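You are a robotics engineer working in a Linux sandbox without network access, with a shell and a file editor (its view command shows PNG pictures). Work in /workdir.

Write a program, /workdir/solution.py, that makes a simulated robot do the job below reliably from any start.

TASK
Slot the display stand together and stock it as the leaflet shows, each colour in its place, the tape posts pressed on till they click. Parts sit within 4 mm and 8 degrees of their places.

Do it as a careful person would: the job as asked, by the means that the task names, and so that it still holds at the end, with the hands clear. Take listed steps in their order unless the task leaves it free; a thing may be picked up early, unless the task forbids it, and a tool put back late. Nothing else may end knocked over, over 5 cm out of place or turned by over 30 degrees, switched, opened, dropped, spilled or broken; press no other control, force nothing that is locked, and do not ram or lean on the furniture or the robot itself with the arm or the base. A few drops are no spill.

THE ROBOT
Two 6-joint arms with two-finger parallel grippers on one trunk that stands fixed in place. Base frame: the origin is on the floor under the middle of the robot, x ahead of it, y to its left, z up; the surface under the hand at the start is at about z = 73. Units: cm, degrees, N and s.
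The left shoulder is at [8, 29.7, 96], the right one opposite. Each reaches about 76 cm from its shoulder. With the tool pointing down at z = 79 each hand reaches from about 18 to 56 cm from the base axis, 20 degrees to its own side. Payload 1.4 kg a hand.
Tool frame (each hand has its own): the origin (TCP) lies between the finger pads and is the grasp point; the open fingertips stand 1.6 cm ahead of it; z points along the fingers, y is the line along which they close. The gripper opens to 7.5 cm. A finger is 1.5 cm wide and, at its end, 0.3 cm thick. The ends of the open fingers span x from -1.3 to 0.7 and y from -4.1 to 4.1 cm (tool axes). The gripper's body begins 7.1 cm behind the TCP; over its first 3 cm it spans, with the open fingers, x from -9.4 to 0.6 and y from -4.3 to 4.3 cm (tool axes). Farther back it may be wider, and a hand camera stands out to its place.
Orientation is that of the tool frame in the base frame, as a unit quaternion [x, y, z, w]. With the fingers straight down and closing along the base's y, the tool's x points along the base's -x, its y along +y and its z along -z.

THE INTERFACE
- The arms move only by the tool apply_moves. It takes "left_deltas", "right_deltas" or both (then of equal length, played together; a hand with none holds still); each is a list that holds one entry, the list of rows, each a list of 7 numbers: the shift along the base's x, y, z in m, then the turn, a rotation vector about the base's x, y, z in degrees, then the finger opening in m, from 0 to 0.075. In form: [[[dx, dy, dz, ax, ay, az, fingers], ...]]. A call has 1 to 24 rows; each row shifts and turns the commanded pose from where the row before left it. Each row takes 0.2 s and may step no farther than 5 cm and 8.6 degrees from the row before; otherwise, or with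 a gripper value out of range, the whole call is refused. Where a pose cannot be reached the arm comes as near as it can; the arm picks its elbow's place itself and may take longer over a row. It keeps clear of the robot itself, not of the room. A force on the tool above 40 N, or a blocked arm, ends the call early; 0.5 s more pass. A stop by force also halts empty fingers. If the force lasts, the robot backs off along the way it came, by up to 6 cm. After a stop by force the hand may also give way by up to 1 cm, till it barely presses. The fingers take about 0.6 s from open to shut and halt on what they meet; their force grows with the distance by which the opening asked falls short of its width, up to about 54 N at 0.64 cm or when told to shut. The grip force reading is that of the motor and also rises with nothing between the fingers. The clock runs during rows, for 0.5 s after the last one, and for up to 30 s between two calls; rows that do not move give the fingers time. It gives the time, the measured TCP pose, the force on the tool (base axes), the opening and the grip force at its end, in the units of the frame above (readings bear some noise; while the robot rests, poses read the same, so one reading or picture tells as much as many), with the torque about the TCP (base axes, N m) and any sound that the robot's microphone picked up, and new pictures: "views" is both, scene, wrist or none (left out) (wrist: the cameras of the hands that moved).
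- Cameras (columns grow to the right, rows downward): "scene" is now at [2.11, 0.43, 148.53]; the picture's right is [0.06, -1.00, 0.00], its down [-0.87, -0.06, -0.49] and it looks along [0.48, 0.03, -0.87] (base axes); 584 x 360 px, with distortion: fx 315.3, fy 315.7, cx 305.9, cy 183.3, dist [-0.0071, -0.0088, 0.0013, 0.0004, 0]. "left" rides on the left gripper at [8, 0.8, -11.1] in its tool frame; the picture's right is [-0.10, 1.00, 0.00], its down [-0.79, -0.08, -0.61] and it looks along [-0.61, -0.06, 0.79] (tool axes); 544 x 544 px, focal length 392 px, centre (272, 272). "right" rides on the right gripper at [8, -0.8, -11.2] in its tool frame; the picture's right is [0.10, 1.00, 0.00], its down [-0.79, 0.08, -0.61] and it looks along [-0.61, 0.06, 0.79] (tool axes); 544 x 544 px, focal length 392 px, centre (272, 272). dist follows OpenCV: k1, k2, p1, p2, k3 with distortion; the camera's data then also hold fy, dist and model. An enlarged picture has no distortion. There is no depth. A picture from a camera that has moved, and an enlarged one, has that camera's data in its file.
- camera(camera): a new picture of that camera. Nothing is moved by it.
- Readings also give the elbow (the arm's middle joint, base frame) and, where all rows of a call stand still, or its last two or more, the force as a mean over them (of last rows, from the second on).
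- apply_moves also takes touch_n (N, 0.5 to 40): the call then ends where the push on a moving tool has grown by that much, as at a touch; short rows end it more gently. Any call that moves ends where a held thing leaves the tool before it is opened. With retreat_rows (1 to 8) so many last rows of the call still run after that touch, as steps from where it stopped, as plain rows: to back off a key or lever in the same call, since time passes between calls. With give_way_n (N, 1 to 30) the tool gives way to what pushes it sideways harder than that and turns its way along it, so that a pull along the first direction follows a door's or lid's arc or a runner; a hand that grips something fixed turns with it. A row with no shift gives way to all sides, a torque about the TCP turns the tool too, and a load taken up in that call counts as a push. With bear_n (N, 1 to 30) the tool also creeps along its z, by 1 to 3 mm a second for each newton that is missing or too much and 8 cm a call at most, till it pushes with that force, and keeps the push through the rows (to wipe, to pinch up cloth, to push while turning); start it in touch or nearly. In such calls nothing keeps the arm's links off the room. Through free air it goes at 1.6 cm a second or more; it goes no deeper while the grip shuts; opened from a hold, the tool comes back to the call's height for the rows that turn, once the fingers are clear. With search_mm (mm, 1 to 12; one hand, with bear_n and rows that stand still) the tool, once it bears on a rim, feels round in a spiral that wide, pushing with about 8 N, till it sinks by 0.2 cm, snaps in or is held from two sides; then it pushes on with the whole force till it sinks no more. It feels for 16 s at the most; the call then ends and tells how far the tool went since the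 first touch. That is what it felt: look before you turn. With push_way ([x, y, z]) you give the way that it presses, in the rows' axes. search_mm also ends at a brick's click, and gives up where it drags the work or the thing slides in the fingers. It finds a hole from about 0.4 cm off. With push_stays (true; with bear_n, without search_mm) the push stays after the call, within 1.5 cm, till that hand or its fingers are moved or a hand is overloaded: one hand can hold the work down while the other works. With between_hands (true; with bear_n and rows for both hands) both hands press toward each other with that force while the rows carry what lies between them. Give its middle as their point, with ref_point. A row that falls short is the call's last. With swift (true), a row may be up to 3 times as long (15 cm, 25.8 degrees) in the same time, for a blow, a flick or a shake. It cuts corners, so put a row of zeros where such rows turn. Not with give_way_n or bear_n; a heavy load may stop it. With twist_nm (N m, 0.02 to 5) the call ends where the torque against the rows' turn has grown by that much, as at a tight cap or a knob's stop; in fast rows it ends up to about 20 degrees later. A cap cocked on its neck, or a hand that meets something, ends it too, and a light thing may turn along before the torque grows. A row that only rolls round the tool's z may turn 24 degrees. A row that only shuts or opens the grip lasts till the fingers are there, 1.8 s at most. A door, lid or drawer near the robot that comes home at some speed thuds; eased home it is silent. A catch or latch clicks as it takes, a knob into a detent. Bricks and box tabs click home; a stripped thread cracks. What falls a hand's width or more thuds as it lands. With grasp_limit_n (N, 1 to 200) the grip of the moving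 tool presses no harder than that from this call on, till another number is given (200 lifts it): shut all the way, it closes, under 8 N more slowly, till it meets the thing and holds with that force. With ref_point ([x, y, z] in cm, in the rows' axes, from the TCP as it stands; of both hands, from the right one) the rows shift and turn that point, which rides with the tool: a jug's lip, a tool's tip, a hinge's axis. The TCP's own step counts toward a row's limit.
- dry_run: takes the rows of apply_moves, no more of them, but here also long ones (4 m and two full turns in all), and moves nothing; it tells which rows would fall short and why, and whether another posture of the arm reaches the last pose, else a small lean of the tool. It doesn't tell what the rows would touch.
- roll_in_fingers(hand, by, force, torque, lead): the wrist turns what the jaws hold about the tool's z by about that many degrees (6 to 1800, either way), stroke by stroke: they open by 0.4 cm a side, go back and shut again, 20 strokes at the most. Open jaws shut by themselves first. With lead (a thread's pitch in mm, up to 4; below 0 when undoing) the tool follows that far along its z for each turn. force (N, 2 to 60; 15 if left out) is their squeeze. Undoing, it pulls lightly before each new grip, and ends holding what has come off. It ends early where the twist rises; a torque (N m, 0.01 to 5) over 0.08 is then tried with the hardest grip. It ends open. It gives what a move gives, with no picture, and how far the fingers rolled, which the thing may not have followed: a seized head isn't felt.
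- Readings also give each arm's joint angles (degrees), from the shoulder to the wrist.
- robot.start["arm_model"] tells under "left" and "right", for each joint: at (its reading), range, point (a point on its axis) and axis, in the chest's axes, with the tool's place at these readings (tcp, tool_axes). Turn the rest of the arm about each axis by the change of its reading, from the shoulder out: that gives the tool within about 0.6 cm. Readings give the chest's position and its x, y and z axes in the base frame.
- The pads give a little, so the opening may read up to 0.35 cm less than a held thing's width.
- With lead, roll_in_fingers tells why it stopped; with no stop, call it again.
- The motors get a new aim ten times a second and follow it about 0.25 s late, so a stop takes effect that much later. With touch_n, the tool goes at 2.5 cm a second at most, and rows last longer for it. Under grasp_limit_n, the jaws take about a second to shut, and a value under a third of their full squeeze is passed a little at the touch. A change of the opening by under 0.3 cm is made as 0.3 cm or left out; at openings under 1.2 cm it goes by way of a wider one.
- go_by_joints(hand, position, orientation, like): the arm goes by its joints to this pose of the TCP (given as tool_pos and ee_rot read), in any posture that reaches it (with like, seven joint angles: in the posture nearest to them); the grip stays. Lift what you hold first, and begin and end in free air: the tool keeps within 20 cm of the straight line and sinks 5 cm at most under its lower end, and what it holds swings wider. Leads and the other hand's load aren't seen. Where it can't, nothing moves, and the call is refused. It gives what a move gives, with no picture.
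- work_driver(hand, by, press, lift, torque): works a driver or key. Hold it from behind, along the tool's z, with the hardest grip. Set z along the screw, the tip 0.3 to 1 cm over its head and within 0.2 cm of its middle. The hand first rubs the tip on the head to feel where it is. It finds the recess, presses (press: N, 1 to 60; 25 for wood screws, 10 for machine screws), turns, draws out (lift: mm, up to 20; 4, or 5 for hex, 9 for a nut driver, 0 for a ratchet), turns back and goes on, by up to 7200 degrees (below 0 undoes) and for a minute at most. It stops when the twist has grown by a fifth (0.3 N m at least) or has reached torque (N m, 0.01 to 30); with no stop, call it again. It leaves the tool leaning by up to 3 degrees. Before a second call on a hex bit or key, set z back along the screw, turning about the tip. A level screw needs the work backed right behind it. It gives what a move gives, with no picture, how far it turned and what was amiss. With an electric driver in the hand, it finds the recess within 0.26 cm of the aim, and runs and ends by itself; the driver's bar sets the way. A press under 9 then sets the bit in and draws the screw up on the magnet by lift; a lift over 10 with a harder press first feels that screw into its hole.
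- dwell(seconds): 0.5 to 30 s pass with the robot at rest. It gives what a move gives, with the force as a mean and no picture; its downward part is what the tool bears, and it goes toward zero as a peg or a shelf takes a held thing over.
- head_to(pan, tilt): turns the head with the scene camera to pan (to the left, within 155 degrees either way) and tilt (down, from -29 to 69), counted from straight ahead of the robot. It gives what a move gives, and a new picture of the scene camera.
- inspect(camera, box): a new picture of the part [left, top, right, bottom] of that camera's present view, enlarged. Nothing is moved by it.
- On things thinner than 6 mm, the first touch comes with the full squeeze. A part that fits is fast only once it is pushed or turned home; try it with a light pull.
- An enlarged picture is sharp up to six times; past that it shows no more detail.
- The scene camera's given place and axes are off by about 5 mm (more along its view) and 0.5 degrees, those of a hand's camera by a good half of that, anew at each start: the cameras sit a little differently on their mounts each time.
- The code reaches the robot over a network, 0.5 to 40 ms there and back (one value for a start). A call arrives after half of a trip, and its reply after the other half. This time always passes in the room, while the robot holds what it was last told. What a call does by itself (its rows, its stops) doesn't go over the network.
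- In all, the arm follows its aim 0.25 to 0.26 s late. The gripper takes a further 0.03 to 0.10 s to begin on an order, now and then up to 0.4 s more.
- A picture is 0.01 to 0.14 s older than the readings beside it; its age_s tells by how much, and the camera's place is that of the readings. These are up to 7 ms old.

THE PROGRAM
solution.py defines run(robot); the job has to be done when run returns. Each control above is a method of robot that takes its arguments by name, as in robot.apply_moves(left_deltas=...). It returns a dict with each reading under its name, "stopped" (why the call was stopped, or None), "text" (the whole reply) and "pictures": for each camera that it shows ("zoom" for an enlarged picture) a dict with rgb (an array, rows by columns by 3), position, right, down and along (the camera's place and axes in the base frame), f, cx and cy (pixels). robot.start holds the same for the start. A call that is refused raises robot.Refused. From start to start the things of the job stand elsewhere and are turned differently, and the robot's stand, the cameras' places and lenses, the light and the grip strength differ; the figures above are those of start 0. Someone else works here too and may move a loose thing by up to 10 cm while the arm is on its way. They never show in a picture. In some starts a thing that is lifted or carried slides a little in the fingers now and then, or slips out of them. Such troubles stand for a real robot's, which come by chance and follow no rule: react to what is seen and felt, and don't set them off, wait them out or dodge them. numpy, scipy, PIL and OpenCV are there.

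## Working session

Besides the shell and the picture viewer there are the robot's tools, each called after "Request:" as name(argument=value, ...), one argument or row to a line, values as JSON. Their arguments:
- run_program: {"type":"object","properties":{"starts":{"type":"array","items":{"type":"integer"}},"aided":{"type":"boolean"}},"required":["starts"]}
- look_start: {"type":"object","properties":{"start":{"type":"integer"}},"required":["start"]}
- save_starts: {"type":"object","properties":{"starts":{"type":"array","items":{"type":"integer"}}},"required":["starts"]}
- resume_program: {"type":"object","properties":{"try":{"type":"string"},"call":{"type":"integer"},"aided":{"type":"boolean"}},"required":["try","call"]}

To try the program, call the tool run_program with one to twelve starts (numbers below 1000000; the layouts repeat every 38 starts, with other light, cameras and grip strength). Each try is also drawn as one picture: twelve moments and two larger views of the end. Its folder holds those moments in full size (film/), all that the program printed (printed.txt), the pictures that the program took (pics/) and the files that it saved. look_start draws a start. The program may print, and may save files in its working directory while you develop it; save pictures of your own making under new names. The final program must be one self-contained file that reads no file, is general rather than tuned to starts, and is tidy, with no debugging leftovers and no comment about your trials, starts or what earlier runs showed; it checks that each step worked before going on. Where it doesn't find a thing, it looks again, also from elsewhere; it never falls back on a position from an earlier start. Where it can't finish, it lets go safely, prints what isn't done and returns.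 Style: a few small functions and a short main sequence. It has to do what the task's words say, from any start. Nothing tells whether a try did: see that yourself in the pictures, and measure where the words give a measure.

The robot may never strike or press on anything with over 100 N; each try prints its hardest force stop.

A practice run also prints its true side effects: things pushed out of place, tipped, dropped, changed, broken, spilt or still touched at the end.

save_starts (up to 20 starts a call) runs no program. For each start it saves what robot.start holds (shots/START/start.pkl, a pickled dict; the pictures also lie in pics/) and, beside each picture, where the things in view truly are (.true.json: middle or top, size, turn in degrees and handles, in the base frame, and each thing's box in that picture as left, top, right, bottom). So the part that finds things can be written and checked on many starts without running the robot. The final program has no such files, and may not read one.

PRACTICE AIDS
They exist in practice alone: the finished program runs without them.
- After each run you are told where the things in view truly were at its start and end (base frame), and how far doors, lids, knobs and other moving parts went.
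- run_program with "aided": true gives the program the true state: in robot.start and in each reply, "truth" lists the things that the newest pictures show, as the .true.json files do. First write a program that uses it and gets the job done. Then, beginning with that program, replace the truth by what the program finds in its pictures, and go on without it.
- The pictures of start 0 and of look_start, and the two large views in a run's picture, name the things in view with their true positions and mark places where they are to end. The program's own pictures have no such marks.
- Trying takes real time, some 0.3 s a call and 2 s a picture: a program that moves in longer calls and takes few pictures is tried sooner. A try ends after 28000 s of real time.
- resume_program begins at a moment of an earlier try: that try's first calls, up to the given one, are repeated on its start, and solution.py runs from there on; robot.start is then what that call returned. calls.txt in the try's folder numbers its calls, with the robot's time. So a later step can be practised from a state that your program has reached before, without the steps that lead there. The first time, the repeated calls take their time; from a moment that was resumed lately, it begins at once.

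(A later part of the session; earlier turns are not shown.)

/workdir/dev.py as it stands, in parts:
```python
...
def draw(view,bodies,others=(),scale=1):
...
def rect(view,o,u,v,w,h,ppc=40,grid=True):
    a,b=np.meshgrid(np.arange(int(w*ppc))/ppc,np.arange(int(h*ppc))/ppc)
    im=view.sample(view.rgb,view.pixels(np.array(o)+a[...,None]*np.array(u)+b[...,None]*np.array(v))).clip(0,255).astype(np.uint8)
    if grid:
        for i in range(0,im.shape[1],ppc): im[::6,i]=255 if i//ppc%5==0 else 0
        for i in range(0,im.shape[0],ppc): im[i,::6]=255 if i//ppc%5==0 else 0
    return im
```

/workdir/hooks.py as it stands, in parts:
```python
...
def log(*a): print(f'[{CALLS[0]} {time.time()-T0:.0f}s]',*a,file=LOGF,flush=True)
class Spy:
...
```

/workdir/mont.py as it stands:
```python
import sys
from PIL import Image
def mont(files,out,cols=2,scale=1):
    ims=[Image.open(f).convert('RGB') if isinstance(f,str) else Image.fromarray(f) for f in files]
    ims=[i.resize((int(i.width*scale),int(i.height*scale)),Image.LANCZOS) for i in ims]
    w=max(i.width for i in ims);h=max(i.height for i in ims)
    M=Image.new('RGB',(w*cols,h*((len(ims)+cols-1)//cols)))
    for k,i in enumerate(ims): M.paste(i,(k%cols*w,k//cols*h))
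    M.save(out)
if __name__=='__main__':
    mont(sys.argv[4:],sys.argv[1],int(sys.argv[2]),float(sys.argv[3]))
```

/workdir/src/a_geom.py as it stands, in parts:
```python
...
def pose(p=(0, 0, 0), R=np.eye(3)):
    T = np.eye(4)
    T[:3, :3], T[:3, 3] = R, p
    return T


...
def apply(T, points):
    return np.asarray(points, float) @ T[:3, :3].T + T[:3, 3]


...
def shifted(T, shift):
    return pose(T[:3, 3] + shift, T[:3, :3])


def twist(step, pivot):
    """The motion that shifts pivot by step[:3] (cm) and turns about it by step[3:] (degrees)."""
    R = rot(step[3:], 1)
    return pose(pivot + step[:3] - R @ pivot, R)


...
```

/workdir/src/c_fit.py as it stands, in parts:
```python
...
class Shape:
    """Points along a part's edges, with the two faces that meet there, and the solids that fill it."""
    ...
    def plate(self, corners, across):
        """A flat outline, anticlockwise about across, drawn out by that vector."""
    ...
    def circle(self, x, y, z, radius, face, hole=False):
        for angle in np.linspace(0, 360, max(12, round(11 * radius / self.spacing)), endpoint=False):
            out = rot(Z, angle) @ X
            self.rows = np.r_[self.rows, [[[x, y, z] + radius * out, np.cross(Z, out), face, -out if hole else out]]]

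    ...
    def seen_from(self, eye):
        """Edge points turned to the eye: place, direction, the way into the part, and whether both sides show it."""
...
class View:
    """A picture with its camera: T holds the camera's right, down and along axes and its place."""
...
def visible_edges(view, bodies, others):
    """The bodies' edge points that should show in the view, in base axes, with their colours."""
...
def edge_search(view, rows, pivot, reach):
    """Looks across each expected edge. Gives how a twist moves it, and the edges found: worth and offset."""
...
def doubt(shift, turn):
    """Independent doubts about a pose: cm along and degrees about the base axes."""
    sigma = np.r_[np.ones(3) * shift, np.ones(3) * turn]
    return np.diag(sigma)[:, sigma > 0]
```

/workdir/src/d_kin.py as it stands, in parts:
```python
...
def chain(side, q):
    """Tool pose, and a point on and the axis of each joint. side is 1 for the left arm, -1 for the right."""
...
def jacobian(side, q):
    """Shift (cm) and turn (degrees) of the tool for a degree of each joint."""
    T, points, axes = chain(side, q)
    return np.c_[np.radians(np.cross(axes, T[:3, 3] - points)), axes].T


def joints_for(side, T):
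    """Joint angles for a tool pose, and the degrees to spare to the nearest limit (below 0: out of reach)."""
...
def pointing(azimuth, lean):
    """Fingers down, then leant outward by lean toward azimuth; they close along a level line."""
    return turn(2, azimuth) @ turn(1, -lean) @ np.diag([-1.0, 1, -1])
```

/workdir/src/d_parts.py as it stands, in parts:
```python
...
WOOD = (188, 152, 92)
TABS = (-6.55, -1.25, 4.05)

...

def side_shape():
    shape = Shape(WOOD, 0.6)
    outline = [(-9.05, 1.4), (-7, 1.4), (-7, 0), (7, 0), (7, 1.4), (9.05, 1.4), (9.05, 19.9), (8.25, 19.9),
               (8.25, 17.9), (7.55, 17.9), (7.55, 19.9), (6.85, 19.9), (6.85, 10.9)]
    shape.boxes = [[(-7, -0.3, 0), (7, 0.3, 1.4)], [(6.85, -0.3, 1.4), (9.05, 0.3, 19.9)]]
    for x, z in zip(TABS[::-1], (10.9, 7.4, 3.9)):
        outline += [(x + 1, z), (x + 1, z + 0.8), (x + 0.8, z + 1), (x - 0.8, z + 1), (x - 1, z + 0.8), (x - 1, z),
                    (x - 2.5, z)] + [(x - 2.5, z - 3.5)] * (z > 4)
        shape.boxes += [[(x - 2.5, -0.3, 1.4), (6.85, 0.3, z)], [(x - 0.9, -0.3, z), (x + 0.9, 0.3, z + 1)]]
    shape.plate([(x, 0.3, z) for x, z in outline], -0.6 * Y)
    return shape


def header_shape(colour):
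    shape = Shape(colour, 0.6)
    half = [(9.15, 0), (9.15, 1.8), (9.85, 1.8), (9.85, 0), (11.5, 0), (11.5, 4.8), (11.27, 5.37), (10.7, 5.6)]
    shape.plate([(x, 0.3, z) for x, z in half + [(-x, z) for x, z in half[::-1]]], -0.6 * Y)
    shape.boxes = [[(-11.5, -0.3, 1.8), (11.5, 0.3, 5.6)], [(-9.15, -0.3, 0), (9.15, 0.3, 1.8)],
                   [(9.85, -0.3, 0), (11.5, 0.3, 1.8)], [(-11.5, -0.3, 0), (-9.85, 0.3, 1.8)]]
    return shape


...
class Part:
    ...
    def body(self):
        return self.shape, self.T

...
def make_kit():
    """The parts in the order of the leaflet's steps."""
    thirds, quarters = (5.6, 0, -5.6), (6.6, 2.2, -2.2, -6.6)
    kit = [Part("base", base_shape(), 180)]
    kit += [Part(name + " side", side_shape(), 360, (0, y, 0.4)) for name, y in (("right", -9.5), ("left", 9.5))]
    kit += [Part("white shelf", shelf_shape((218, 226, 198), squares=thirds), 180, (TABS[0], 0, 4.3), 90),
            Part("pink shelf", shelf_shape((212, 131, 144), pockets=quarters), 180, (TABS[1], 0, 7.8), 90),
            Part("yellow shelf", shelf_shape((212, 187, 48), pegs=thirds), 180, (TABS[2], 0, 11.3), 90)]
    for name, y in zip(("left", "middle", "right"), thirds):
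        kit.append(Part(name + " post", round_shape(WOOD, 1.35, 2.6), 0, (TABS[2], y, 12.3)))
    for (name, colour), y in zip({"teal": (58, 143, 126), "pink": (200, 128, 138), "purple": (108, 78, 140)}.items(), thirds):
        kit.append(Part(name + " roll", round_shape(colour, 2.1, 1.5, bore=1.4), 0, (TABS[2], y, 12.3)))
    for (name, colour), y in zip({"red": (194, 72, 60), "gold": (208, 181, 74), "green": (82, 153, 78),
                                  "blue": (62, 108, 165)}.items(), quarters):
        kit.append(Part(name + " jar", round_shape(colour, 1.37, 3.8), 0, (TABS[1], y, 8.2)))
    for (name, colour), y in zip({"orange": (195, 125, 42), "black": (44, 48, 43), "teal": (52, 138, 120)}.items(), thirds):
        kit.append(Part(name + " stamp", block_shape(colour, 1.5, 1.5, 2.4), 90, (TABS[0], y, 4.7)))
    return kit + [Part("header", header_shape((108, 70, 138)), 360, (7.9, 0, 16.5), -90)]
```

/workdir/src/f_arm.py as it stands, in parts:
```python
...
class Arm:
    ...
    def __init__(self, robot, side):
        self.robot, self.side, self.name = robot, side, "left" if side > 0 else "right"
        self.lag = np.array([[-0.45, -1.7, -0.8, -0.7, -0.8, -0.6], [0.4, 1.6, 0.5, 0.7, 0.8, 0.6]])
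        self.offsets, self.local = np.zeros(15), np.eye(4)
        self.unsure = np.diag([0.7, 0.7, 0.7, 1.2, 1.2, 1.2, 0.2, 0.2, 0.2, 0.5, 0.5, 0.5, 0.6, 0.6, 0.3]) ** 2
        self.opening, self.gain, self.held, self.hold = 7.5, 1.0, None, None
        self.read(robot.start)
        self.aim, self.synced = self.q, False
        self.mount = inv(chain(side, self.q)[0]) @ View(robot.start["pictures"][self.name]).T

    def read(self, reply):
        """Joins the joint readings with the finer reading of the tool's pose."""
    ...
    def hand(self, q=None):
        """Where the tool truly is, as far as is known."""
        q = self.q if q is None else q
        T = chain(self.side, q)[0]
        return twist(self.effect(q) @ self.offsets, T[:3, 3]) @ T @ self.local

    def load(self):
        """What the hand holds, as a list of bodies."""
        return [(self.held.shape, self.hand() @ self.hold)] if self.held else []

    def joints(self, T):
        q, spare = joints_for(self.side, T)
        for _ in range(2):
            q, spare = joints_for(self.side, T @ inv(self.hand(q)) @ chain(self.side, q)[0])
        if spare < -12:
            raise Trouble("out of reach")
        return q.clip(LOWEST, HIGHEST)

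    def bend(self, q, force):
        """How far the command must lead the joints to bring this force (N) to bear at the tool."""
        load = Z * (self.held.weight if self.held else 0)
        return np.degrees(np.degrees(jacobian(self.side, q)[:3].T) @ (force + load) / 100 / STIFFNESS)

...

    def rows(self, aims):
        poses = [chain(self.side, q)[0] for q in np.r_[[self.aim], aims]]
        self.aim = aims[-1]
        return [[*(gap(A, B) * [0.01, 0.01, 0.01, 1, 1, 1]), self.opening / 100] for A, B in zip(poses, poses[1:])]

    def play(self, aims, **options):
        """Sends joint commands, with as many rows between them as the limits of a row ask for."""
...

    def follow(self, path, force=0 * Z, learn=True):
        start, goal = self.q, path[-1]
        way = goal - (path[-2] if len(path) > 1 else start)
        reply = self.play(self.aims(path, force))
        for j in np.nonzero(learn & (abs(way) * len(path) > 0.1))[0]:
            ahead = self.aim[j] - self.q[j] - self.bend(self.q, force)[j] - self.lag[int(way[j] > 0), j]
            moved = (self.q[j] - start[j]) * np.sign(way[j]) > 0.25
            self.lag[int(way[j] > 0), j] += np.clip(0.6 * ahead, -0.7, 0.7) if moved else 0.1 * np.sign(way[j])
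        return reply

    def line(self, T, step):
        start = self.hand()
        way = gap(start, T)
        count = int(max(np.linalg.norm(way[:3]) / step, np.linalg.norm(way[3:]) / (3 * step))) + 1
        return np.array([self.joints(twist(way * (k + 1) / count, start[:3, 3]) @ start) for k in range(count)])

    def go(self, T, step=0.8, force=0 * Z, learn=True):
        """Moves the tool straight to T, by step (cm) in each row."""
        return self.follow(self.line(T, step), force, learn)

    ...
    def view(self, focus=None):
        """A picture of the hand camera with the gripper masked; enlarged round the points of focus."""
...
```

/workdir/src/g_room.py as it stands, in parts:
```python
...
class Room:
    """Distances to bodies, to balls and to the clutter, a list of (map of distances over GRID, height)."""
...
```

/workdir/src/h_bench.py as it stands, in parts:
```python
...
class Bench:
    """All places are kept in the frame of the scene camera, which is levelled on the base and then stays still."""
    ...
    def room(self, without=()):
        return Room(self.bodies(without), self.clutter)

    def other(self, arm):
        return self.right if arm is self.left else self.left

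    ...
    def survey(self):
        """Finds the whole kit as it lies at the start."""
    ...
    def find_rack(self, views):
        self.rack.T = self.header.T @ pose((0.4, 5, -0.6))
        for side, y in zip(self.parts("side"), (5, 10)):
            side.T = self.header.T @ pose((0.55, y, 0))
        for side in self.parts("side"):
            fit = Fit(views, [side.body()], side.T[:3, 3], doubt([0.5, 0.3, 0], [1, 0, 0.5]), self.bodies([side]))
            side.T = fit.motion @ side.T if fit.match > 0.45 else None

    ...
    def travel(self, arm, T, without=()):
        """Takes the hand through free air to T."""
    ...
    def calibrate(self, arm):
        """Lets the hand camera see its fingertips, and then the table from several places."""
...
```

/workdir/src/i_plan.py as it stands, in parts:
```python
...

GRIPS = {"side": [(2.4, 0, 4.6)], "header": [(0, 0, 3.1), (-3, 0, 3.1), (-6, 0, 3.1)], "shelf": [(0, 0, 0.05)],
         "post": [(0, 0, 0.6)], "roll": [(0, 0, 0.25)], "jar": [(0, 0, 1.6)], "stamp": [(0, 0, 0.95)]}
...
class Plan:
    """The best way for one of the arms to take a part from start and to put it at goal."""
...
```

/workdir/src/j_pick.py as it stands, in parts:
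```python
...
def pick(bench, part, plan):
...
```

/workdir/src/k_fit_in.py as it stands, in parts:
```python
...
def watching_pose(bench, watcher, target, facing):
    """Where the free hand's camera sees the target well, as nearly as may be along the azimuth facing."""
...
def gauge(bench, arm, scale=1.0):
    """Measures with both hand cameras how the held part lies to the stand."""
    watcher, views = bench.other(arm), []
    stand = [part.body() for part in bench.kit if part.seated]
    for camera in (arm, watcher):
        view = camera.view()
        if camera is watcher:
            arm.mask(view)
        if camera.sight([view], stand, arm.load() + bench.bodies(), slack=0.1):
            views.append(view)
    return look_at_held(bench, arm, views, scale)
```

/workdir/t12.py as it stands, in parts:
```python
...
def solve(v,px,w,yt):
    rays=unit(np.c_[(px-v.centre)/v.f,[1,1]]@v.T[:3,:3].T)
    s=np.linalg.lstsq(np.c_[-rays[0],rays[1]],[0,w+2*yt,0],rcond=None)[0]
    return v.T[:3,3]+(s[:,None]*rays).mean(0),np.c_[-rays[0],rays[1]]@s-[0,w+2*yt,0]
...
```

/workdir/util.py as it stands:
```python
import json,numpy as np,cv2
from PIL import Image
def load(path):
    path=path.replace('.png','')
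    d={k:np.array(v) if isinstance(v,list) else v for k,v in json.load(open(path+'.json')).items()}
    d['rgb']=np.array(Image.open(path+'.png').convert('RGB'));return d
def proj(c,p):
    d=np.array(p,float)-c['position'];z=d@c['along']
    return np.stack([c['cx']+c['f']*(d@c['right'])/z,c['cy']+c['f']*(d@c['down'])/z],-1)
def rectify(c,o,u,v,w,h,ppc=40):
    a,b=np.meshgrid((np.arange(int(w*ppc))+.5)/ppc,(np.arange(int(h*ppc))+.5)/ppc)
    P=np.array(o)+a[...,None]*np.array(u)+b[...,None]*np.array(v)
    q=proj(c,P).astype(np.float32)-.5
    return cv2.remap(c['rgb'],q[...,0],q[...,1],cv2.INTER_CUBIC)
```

View /tmp/m.png

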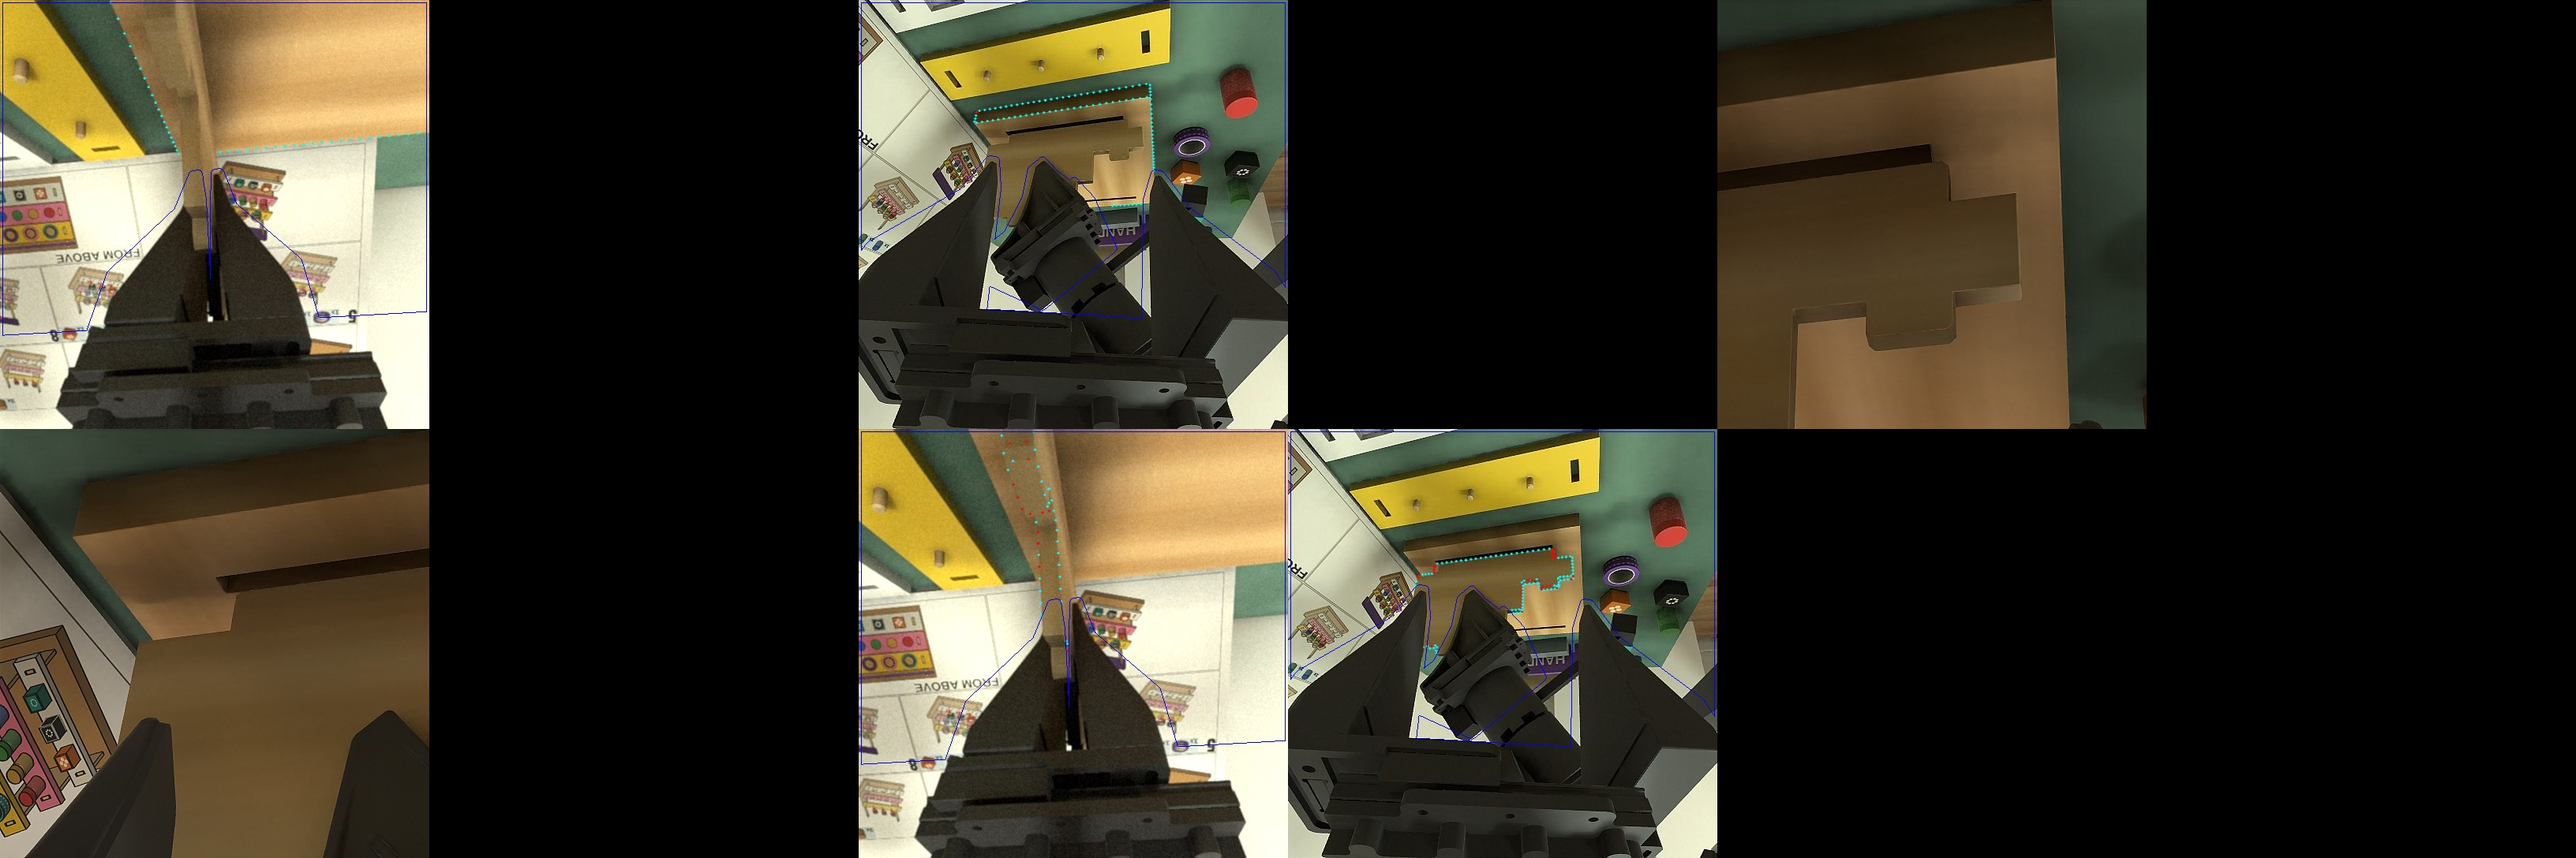

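```bash
cd /workdir && ls runs/022_start22/pics/*.png | tail -12 | xargs -n1 basename | tr '\n' ' '; cat > t19.py <<'E'
exec(open('dev.py').read())
fs=sorted(glob.glob('runs/022_start22/pics/*.png'));z=[f for f in fs if 'zoom' in f][-2:]
w=fs[fs.index(z[0])-1];print(w,z)
vs=[View(load(f),1.3) for f in [w]+z]
sh=side_shape();T=pose((46.5,-5,75.4))
v=vs[0]
fit=Fit([v],[(sh,T)],T[:3,3],doubt(.8,1.5));T=fit.motion@T;print(fit.match,T[:3,3])
fit=Fit(vs[1:],[(sh,T)],T[:3,3],doubt(.2,.3));T=fit.motion@T;print(fit.match,T[:3,3])
ims=[]
for v,x0 in zip(vs[1:],(-10,4)):
    im=rect(v,apply(T,(x0,-.3,6)),T[:3,0],-T[:3,2],7,7,100,False).astype(float)
    im=((im/im.max())**.7*255).astype(np.uint8)
    for p in sh.rows[:,0]:
        if p[1]<-.2: cv2.circle(im,(int((p[0]-x0)*100),int((6-p[2])*100)),2,(0,255,255),-1)
    ims.append(im)
Image.fromarray(np.hstack(ims)).save('/tmp/m.png')
E
python3 t19.py
```

```text
037_right.png 043_left.png 065_left.png 066_right.png 071_left.png 072_right.png 078_left.png 079_right.png 085_zoom.png 086_zoom.png 088_left.png 089_right.png runs/022_start22/pics/079_right.png ['runs/022_start22/pics/085_zoom.png', 'runs/022_start22/pics/086_zoom.png']
0.32764505119453924 [46.57 -4.95 75.84]
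0.4722222222222222 [46.31 -4.71 75.7 ]
```

View /tmp/m.png

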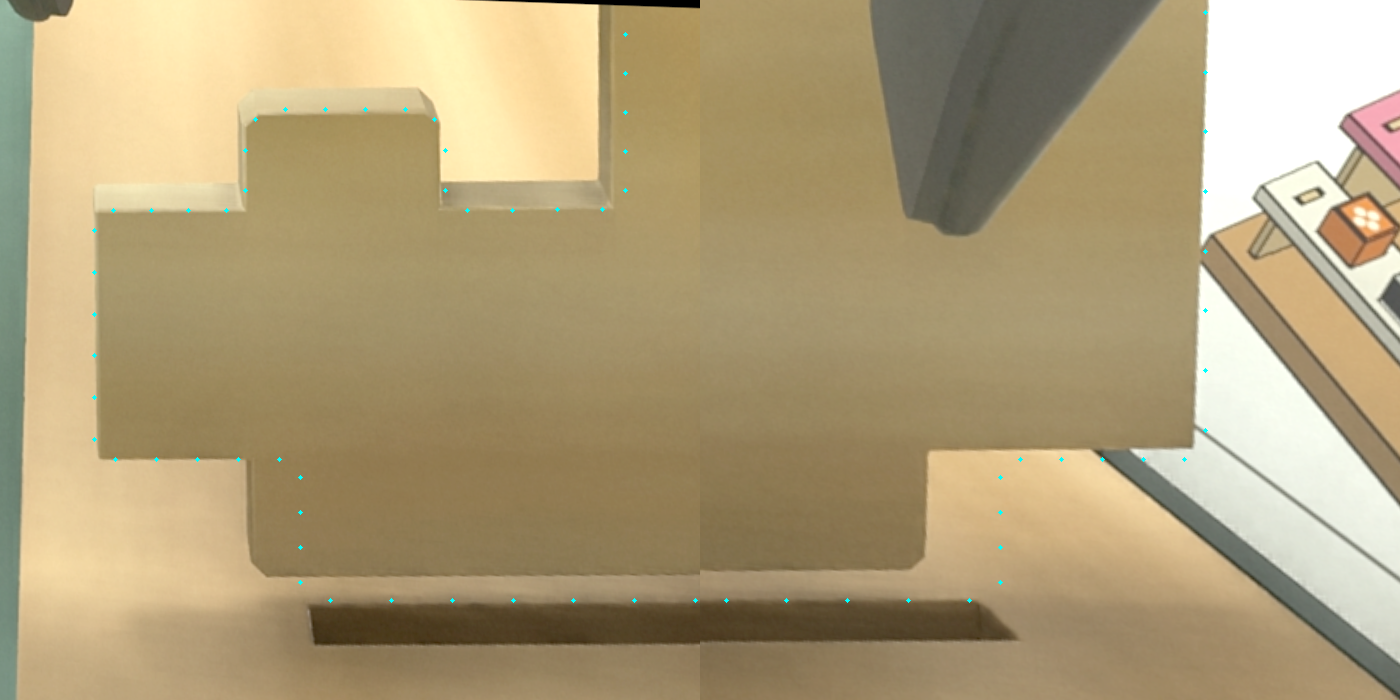

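```bash
cd /workdir && sed -i 's/arm.load() + bench.bodies(), slack/arm.load(), slack/' src/k_fit_in.py && cat > solution.py <<'E'
exec(compile(open('/workdir/hooks.py').read(),'hooks','exec'))
def run(robot):
    b=Bench(Spy(robot));log('survey',b.survey())
    for a in b.arms: log('cal',b.calibrate(a),a.offsets,a.mount[:3,3])
    part=b.kit[1];S=b.base.T@part.seat
    plan=Plan(b.arms,part,part.T,S,b.room(),Room([b.base.body(),(part.shape,S)],b.clutter));a=plan.arm;w=b.other(a)
    pick(b,part,plan);log('width',a.width)
    S=shifted(S,[-3,10,4])
    b.travel(a,S@inv(a.hold));out=[]
    for az,tg in((90,(0,0,9)),(60,(-4,0,4))):
        R=pointing(az,45);T=pose(apply(S,tg)-31*pointing(az,70)[:,2]-R@w.mount[:3,3],R);log(joints_for(-1,T))
        b.travel(w,T);P=a.hand()@a.hold
        vs=[w.view()]+[w.view(apply(P,[(x-2,0,z-2),(x+2,0,z+2)])) for x,z in((-7,2),(0,2),(7,2),(-2,7),(5,11),(8,18))]
        out.append((vs,P))
    for vs,P in out:
        for v in vs: del v.smooth;v.rgb=v.rgb.clip(0,255).astype(np.uint8)
    pickle.dump([([v.__dict__ for v in vs],P) for vs,P in out],open('side.pkl','wb'))
E
```

```text
(no output)
```

Request:
run_program(
  starts=[22],
)

```text
start 22: the program ran to its end; ended at 88 s after 62 calls; force stops 0; side effects: fs side1 is still touched; picture: runs/023_start22/film.png
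truly, at the start (base frame, cm): stand base middle [46.5, 4.5, 73.9], turned -90.0 degrees; stepped side middle [55.7, 32.4, 83.5], turned -96.0 degrees; stepped side middle [55.2, 27.4, 83.5], turned -96.0 degrees; header sign middle [54.2, 22.5, 76.4], turned -6.0 degrees; stand shelf middle [46.2, -21.0, 73.5], turned 0.0 degrees; stand shelf middle [46.0, -28.7, 73.5], turned -4.0 degrees; stand shelf middle [44.9, -13.0, 74.0], turned 2.0 degrees; washi tape roll middle [29.4, -18.5, 73.7], turned 8.0 degrees; flower stamp middle [28.7, 5.8, 74.2], turned -146.0 degrees; washi tape roll middle [25.7, -33.5, 73.7], turned -145.0 degrees; flower stamp middle [25.9, 32.2, 74.2], turned 21.0 degrees; washi tape roll middle [23.4, -8.3, 73.7], turned 138.0 degrees; flower stamp middle [27.9, 24.8, 74.2], turned 130.0 degrees; glitter jar middle [32.3, 18.3, 74.9], turned -28.0 degrees; glitter jar middle [35.2, 23.4, 74.9], turned 103.0 degrees; glitter jar middle [30.5, -1.7, 74.9], turned -176.0 degrees
truly, at the end (base frame, cm): stand base middle [46.5, 4.5, 73.9], turned -90.0 degrees; stepped side middle [55.7, 32.4, 83.5], turned -96.0 degrees; stepped side middle [43.4, 5.3, 86.8], turned -90.0 degrees; header sign middle [54.2, 22.5, 76.4], turned -6.0 degrees; stand shelf middle [46.2, -21.0, 73.5], turned 0.0 degrees; stand shelf middle [44.9, -13.0, 74.0], turned 2.0 degrees; washi tape roll middle [29.4, -18.5, 73.7], turned 8.0 degrees; flower stamp middle [28.7, 5.8, 74.2], turned -146.0 degrees; washi tape roll middle [25.7, -33.5, 73.7], turned -145.0 degrees; flower stamp middle [25.9, 32.2, 74.2], turned 21.0 degrees; washi tape roll middle [23.4, -8.3, 73.7], turned 138.0 degrees; flower stamp middle [27.9, 24.8, 74.2], turned 130.0 degrees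; glitter jar middle [32.3, 18.3, 74.9], turned -28.0 degrees; glitter jar middle [35.2, 23.4, 74.9], turned 103.0 degrees; glitter jar middle [30.5, -1.7, 74.9], turned -176.0 degrees; glitter jar middle [26.5, 12.5, 74.9], turned 144.0 degrees
```

```bash
cd /workdir && python3 mont.py /tmp/m.png 5 0.6 $(ls runs/023_start22/pics/*.png | tail -14)
```

```text
(no output)
```

View /tmp/m.png

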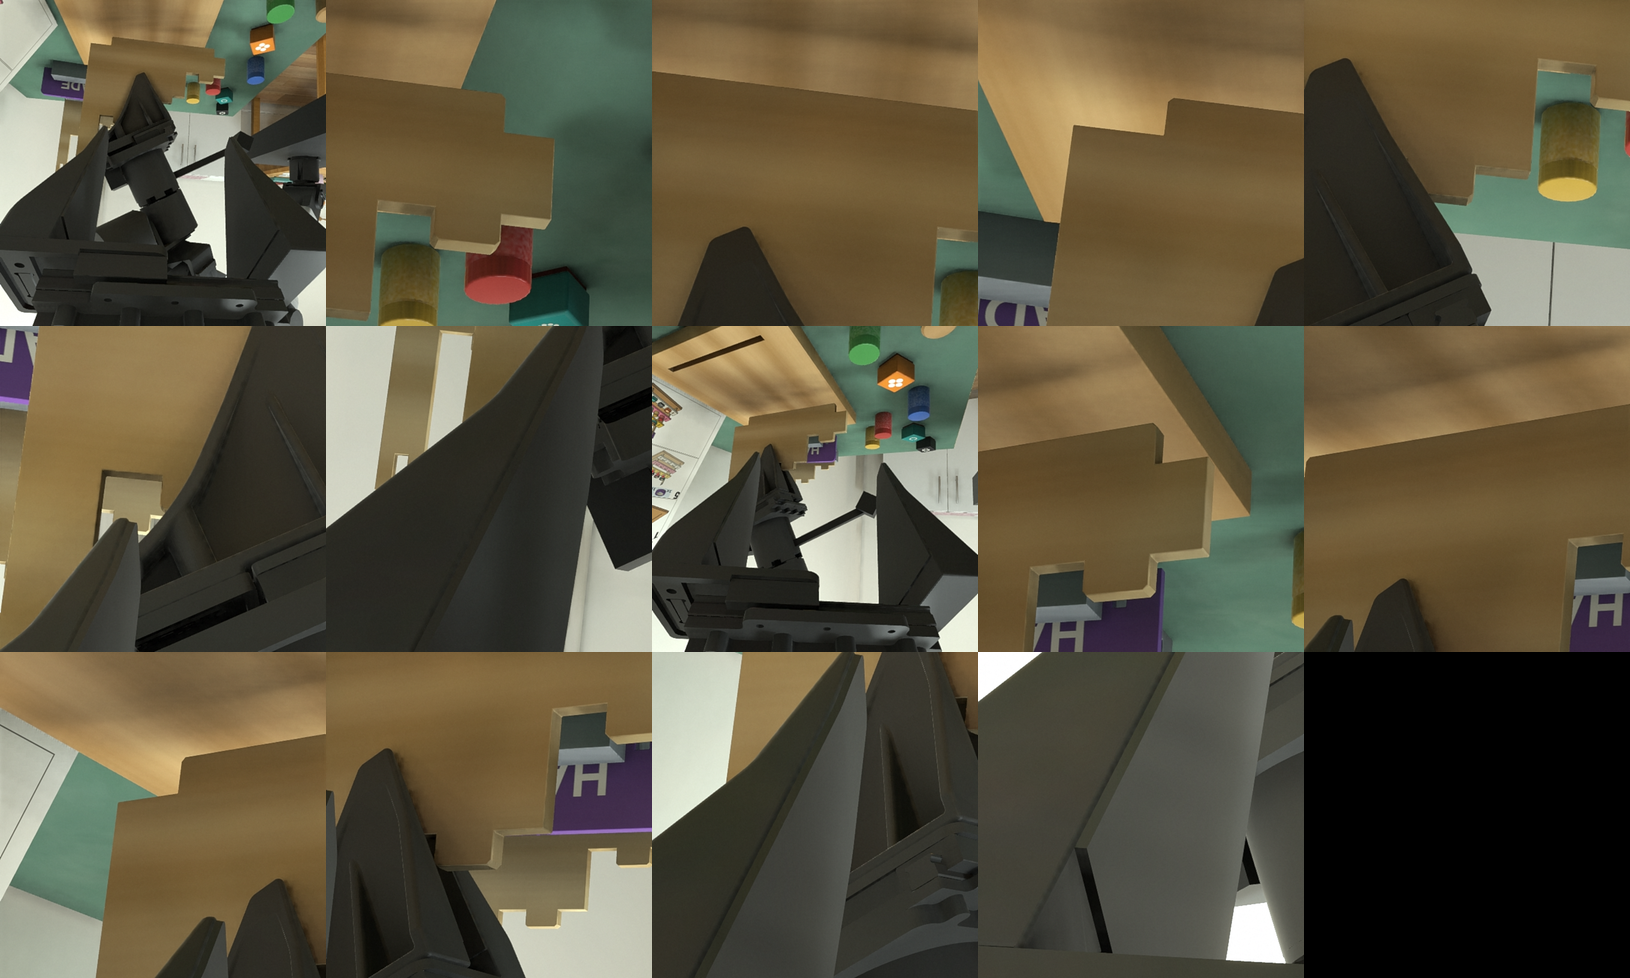

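```bash
cd /workdir && cat >> dev.py <<'E'
def mkview(d):
    v=View.__new__(View);v.__dict__.update(d);v.rgb=v.rgb.astype(np.float32);v.smooth=cv2.GaussianBlur(v.rgb,(0,0),.8);return v
def refine(make,p0,sets,sd=.15,others=None):
    """parametric shape fit: sets = [(views,T)]"""
    names=list(p0);p=np.array([p0[k] for k in names],float);p00=p.copy();Ts=[T for _,T in sets];n=len(p)
    for it in range(8):
        sh=make(**dict(zip(names,p)));A=[];B=[];W=[]
        ds=[make(**dict(zip(names,p+1e-4*np.eye(n)[k]))) for k in range(n)]
        for i,((vs,_),T) in enumerate(zip(sets,Ts)):
            for v in vs:
                eye=apply(inv(T),v.T[:3,3]);r0=sh.seen_from(eye)
                rows=visible_edges(v,[(sh,T)],others[i] if others else ())
                if len(rows)<3: continue
                idx=np.linalg.norm(apply(inv(T),rows[:,:3])[:,None]-r0[:,:3],axis=2).argmin(1)
                reach=int(v.f/392*(4,3,2,2,1.5,1,1,1)[it])+2
                s,w,o=edge_search(v,rows,T[:3,3],reach);k=(w*np.exp(-(o/reach)**2)).argmax(1);ar=np.arange(len(k));w,o=w[ar,k],o[ar,k]
                J=np.zeros((len(rows),n+6*len(sets)));J[:,n+6*i:n+6*i+6]=s
                for j,d in enumerate(ds):
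                    r1=d.seen_from(eye)
                    if len(r1)==len(r0): J[:,j]=(((r1-r0)[idx,:3]@T[:3,:3].T)*s[:,:3]).sum(1)/1e-4
                A.append(J);B.append(o);W.append(w*(w>.25)/(1+(o/(reach/3))**2))
        A,B,W=map(np.concatenate,(A,B,W));H=A.T@(A*W[:,None])/.7**2+np.diag([1/sd**2]*n+[.1]*6*len(sets))
        x=np.linalg.solve(H,A.T@(W*B)/.7**2-np.r_[(p-p00)/sd**2,np.zeros(6*len(sets))]);p+=x[:n]
        Ts=[twist(x[n+6*i:n+6*i+6],T[:3,3])@T for i,T in enumerate(Ts)]
    print(' '.join(f'{k}={a:.3f}({b:.3f})' for k,a,b in zip(names,p,np.sqrt(np.diag(np.linalg.inv(H))))),'rms',np.sqrt((W*B**2).sum()/W.sum()),len(B))
    return make(**dict(zip(names,p))),Ts
E
cat > t20.py <<'E'
exec(open('dev.py').read())
def make(t0,t1,sh,a0,a1,z1,h1,r1,z2,b0,h2,z3,up):
    s=Shape(WOOD,.2013);L=18.1
    o=[(0,sh),(t0,sh),(t0,.15),(t0+.15,0),(t1-.15,0),(t1,.15),(t1,sh),(L,sh),(L,19.9),(up,19.9),(up,z3),(10.6,z3),(10.6,z2),(8.8,z2),(8.8,h2),(b0+.15,h2),(b0,h2-.15),(b0,z2),(r1,z2),(r1,z1),(a1,z1),(a1,h1-.15),(a1-.15,h1),(a0+.15,h1),(a0,h1-.15),(a0,z1),(0,z1)]
    s.plate([(x-9.05,.3,z) for x,z in o],-.6*Y);s.boxes=side_shape().boxes[1:];s.boxes=[[(-9,-.3,1.4),(9,.3,3.8)],[(-3.7,-.3,1.4),(9,.3,7.3)]];return s
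p0=dict(t0=1.5,t1=15.5,sh=1.2,a0=1.5,a1=3.5,z1=3.7,h1=4.7,r1=5.3,z2=7.2,b0=6.8,h2=8.2,z3=10.7,up=15.9)
D=pickle.load(open('runs/023_start22/side.pkl','rb'));sets=[]
for vs,P in D:
    vs=[mkview(v) for v in vs];P=P@pose((0,0,.2));f=Fit(vs[:1],[(make(**p0),P)],P[:3,3],doubt(.4,1));print(f.match);sets.append((vs[1:6],f.motion@P))
sh,Ts=refine(make,p0,sets)
for k in range(2): refine(make,p0,sets[k:k+1])
Image.fromarray(np.hstack([draw(v,[(sh,Ts[0])]) for v in sets[0][0][::2]])).save('/tmp/m.png')
E
python3 t20.py
```

```text
0.639921722113503
0.6536203522504892
t0=1.554(0.003) t1=15.452(0.004) sh=1.261(0.003) a0=1.530(0.003) a1=3.518(0.003) z1=3.913(0.004) h1=4.922(0.005) r1=5.255(0.003) z2=7.432(0.006) b0=6.853(0.005) h2=8.448(0.007) z3=10.935(0.008) up=15.837(0.004) rms 0.80548656 1747
t0=1.555(0.006) t1=15.456(0.005) sh=1.263(0.004) a0=1.514(0.006) a1=3.505(0.005) z1=3.904(0.006) h1=4.905(0.008) r1=5.235(0.005) z2=7.412(0.009) b0=6.853(0.008) h2=8.425(0.011) z3=10.920(0.010) up=15.829(0.005) rms 0.51576126 803
t0=1.557(0.004) t1=15.447(0.009) sh=1.260(0.004) a0=1.539(0.004) a1=3.534(0.005) z1=3.925(0.007) h1=4.941(0.009) r1=5.274(0.004) z2=7.457(0.011) b0=6.849(0.006) h2=8.475(0.012) z3=10.700(0.150) up=15.900(0.150) rms 0.9712905 938
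```

View /tmp/m.png

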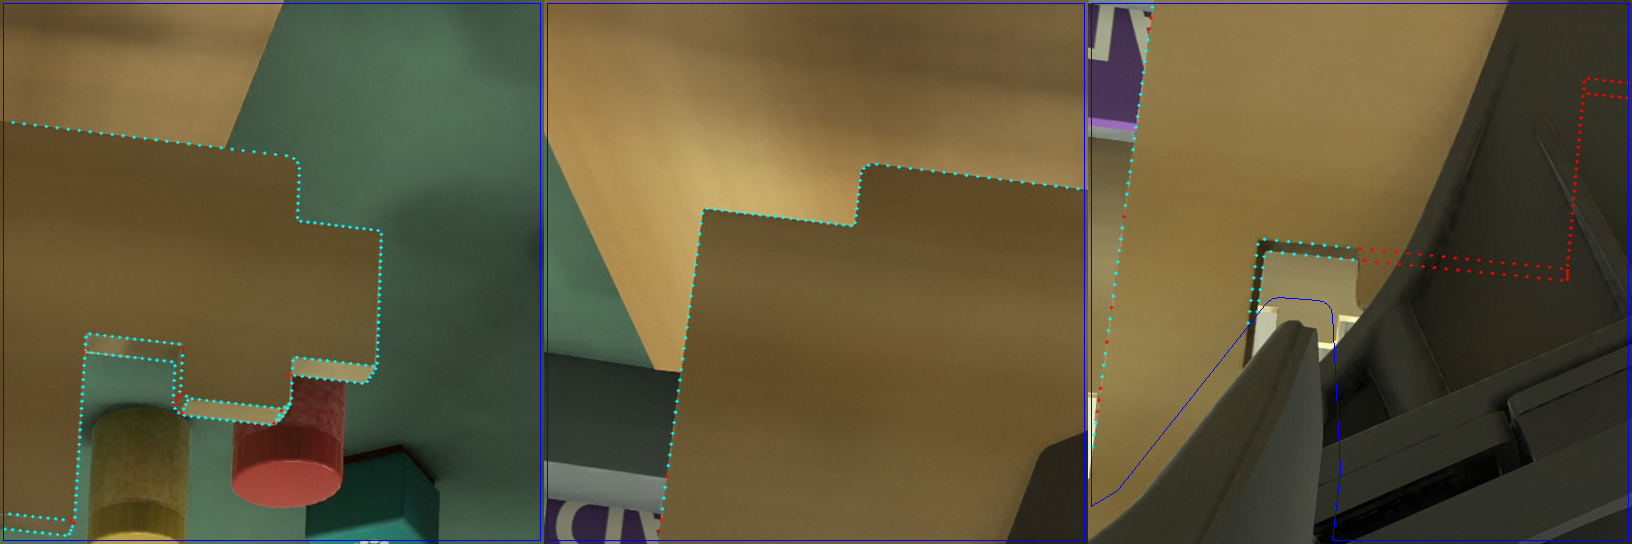

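```bash
cd /workdir && python3 - <<'E'
s=open('src/d_parts.py').read()
a=s.index('def side_shape');b=s.index('def header_shape')
s=s[:a]+'''def side_shape():
    shape = Shape(WOOD, 0.6)
    outline = [(-8.5, 1.26), (-6.95, 1.26), (-6.95, 0.15), (-6.8, 0), (6.8, 0), (6.95, 0.15), (6.95, 1.26), (9.6, 1.26),
               (9.6, 19.9), (8.8, 19.9), (8.8, 17.9), (8.1, 17.9), (8.1, 19.9), (7.33, 19.9), (7.33, STEPS[2])]
    shape.boxes = [[(-6.95, -0.3, 0), (6.95, 0.3, 1.3)], [(7.33, -0.3, 1.3), (9.6, 0.3, 19.9)]]
    for x, z, front, below in zip(TABS[::-1], STEPS[::-1], (2.05, -3.25, -8.5), STEPS[1::-1] + (None,)):
        outline += [(x + 1, z), (x + 1, z + 0.85), (x + 0.85, z + 1), (x - 0.85, z + 1), (x - 1, z + 0.85), (x - 1, z),
                    (front, z)] + [(front, below)] * bool(below)
        shape.boxes += [[(front, -0.3, 1.3), (7.33, 0.3, z)], [(x - 0.9, -0.3, z), (x + 0.9, 0.3, z + 1)]]
    shape.plate([(x, 0.3, z) for x, z in outline], -0.6 * Y)
    return shape


'''+s[b:]
s=s.replace("TABS = (-6.55, -1.25, 4.05)","TABS, STEPS = (-5.97, -0.67, 4.63), (3.91, 7.41, 10.91)")
s=s.replace("(0, y, 0.4))","(0, y, 0.54))").replace("0, 4.3), 90","0, 4.45), 90").replace("0, 7.8), 90","0, 7.95), 90").replace("0, 11.3), 90","0, 11.45), 90")
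s=s.replace("y, 12.3)","y, 12.45)").replace("y, 8.2)","y, 8.35)").replace("y, 4.7)","y, 4.85)").replace("(7.9, 0, 16.5)","(8.45, 0, 16.64)")
open('src/d_parts.py','w').write(s)
s=open('src/h_bench.py').read()
s=s.replace("pose((0.55, y, 0))","pose((0, y, 0))")
open('src/h_bench.py','w').write(s)
s=open('src/i_plan.py').read()
s=s.replace('"side": [(2.4, 0, 4.6)]','"side": [(2.9, 0, 4.6)]')
open('src/i_plan.py','w').write(s)
s=open('src/f_arm.py').read()
a=s.index('    def bend(');b=s.index('    def rows(')
s=s[:a]+'''    def bend(self, q, force=0 * Z, at=0 * Z):
        """How far the command must lead the joints to carry the load and to bring force (N) to bear at this tool point."""
        load = Z * (self.held.weight if self.held else 0)
        J, lever = jacobian(self.side, q), chain(self.side, q)[0][:3, :3] @ at
        return np.degrees((np.degrees(J[:3].T) @ (force + load) + J[3:].T @ np.cross(lever, force)) / 100 / STIFFNESS)

    def aims(self, path, bends):
        """Commands that lead along a path of joint angles, ahead of it by the joints' friction."""
        path = np.r_[[self.q], path]
        ways = np.r_[path[1:2] - path[:1], np.diff(path, axis=0)] * (len(path) - 1)
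        lags = np.where(ways > 0.1, self.lag[1], np.where(ways < -0.1, self.lag[0], self.lag.mean(0)))
        aims = (path + lags + bends).clip(LOWEST, HIGHEST)
        return np.r_[aims, aims[-1:]]

'''+s[b:]
a=s.index('    def follow(');b=s.index('    def line(')
s=s[:a]+'''    def follow(self, path, learn=True):
        """Goes along a path through free air, and learns the friction from where it ends."""
        start, self.force = self.q, 0 * Z
        way = path[-1] - (path[-2] if len(path) > 1 else start)
        self.play(self.aims(path, [self.bend(q) for q in np.r_[[start], path]]))
        for j in np.nonzero(learn & (abs(way) * len(path) > 0.1))[0]:
            ahead = self.aim[j] - self.q[j] - self.bend(self.q)[j] - self.lag[int(way[j] > 0), j]
            moved = (self.q[j] - start[j]) * np.sign(way[j]) > 0.25
            self.lag[int(way[j] > 0), j] += np.clip(0.6 * ahead, -0.7, 0.7) if moved else 0.1 * np.sign(way[j])

    def push(self, T, force, at, rows=5):
        """Moves toward T while the force at the tool point at changes to the one given."""
        path = np.linspace(self.q, self.joints(T), rows + 1)
        bends = [self.bend(q, f, at) for q, f in zip(path, np.linspace(self.force, force, rows + 1))]
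        self.force = force
        return self.play(self.aims(path[1:], bends))

'''+s[b:]
s=s.replace('''    def go(self, T, step=0.8, force=0 * Z, learn=True):
        """Moves the tool straight to T, by step (cm) in each row."""
        return self.follow(self.line(T, step), force, learn)''','''    def go(self, T, step=0.8, learn=True):
        """Moves the tool straight to T, by step (cm) in each row."""
        self.follow(self.line(T, step), learn)''')
s=s.replace("self.opening, self.gain, self.held, self.hold = 7.5, 1.0, None, None","self.opening, self.gain, self.force, self.held, self.hold = 7.5, 1.0, 0 * Z, None, None")
open('src/f_arm.py','w').write(s)
E
cat > solution.py <<'E'
exec(compile(open('/workdir/hooks.py').read(),'hooks','exec'))
def run(robot):
    b=Bench(Spy(robot));log('survey',b.survey())
    for a in b.arms: log('cal',b.calibrate(a),a.offsets,a.mount[:3,3])
    part=b.kit[1];S=b.base.T@part.seat
    plan=Plan(b.arms,part,part.T,S,b.room(),Room([b.base.body(),(part.shape,S)],b.clutter));a=plan.arm;w=b.other(a)
    pick(b,part,plan);log('width',a.width)
    T=shifted(S,3.2*Z)@inv(a.hold)
    b.travel(a,T);a.reach(T)
    b.travel(w,watching_pose(b,w,apply(S,(0,0,3)),70))
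    lead=np.array([6.8,.3,0])
    def at(x,y,z,roll,pitch): return S@twist(np.array([x,y,z,roll,pitch,0.]),lead)@inv(a.hold)
    def st(n):
        P=inv(S)@a.hand()@a.hold;log(n,apply(P,lead)-lead,gap(np.eye(4),P)[3:],'F',np.array(LAST['r']['left_wrist_force']))
    def push(T,f,rows): a.push(T,S[:3,:3]@np.array(f,float),apply(a.hold,lead),rows)
    for k in range(4):
        a.go(at(0,0,2.3,0,0),.4,False);gauge(b,a)
        a.reach(at(-.25,-.25,1.8,-2,4),.12);st('start')
        push(at(-.25,-.25,1.2,-2,4),(0,0,-2),5);st('touch')
        push(at(-.25,.1,1.1,-2,4),(0,3,-2),8);st('sweep')
        push(at(-.25,0,.6,0,4),(0,.3,-4),5);st('sink ')
        push(at(0.05,0,.5,0,3),(3,0,-3),5);st('end  ')
        push(at(0,0,.5,0,0),(1,0,-3),6);st('level')
        a.push(at(0,0,0,0,0),-7*Z,0*Z);st('press')
        a.push(at(0,0,0,0,0),0*Z,0*Z);gauge(b,a);st('seen ')
E
```

```text
(no output)
```

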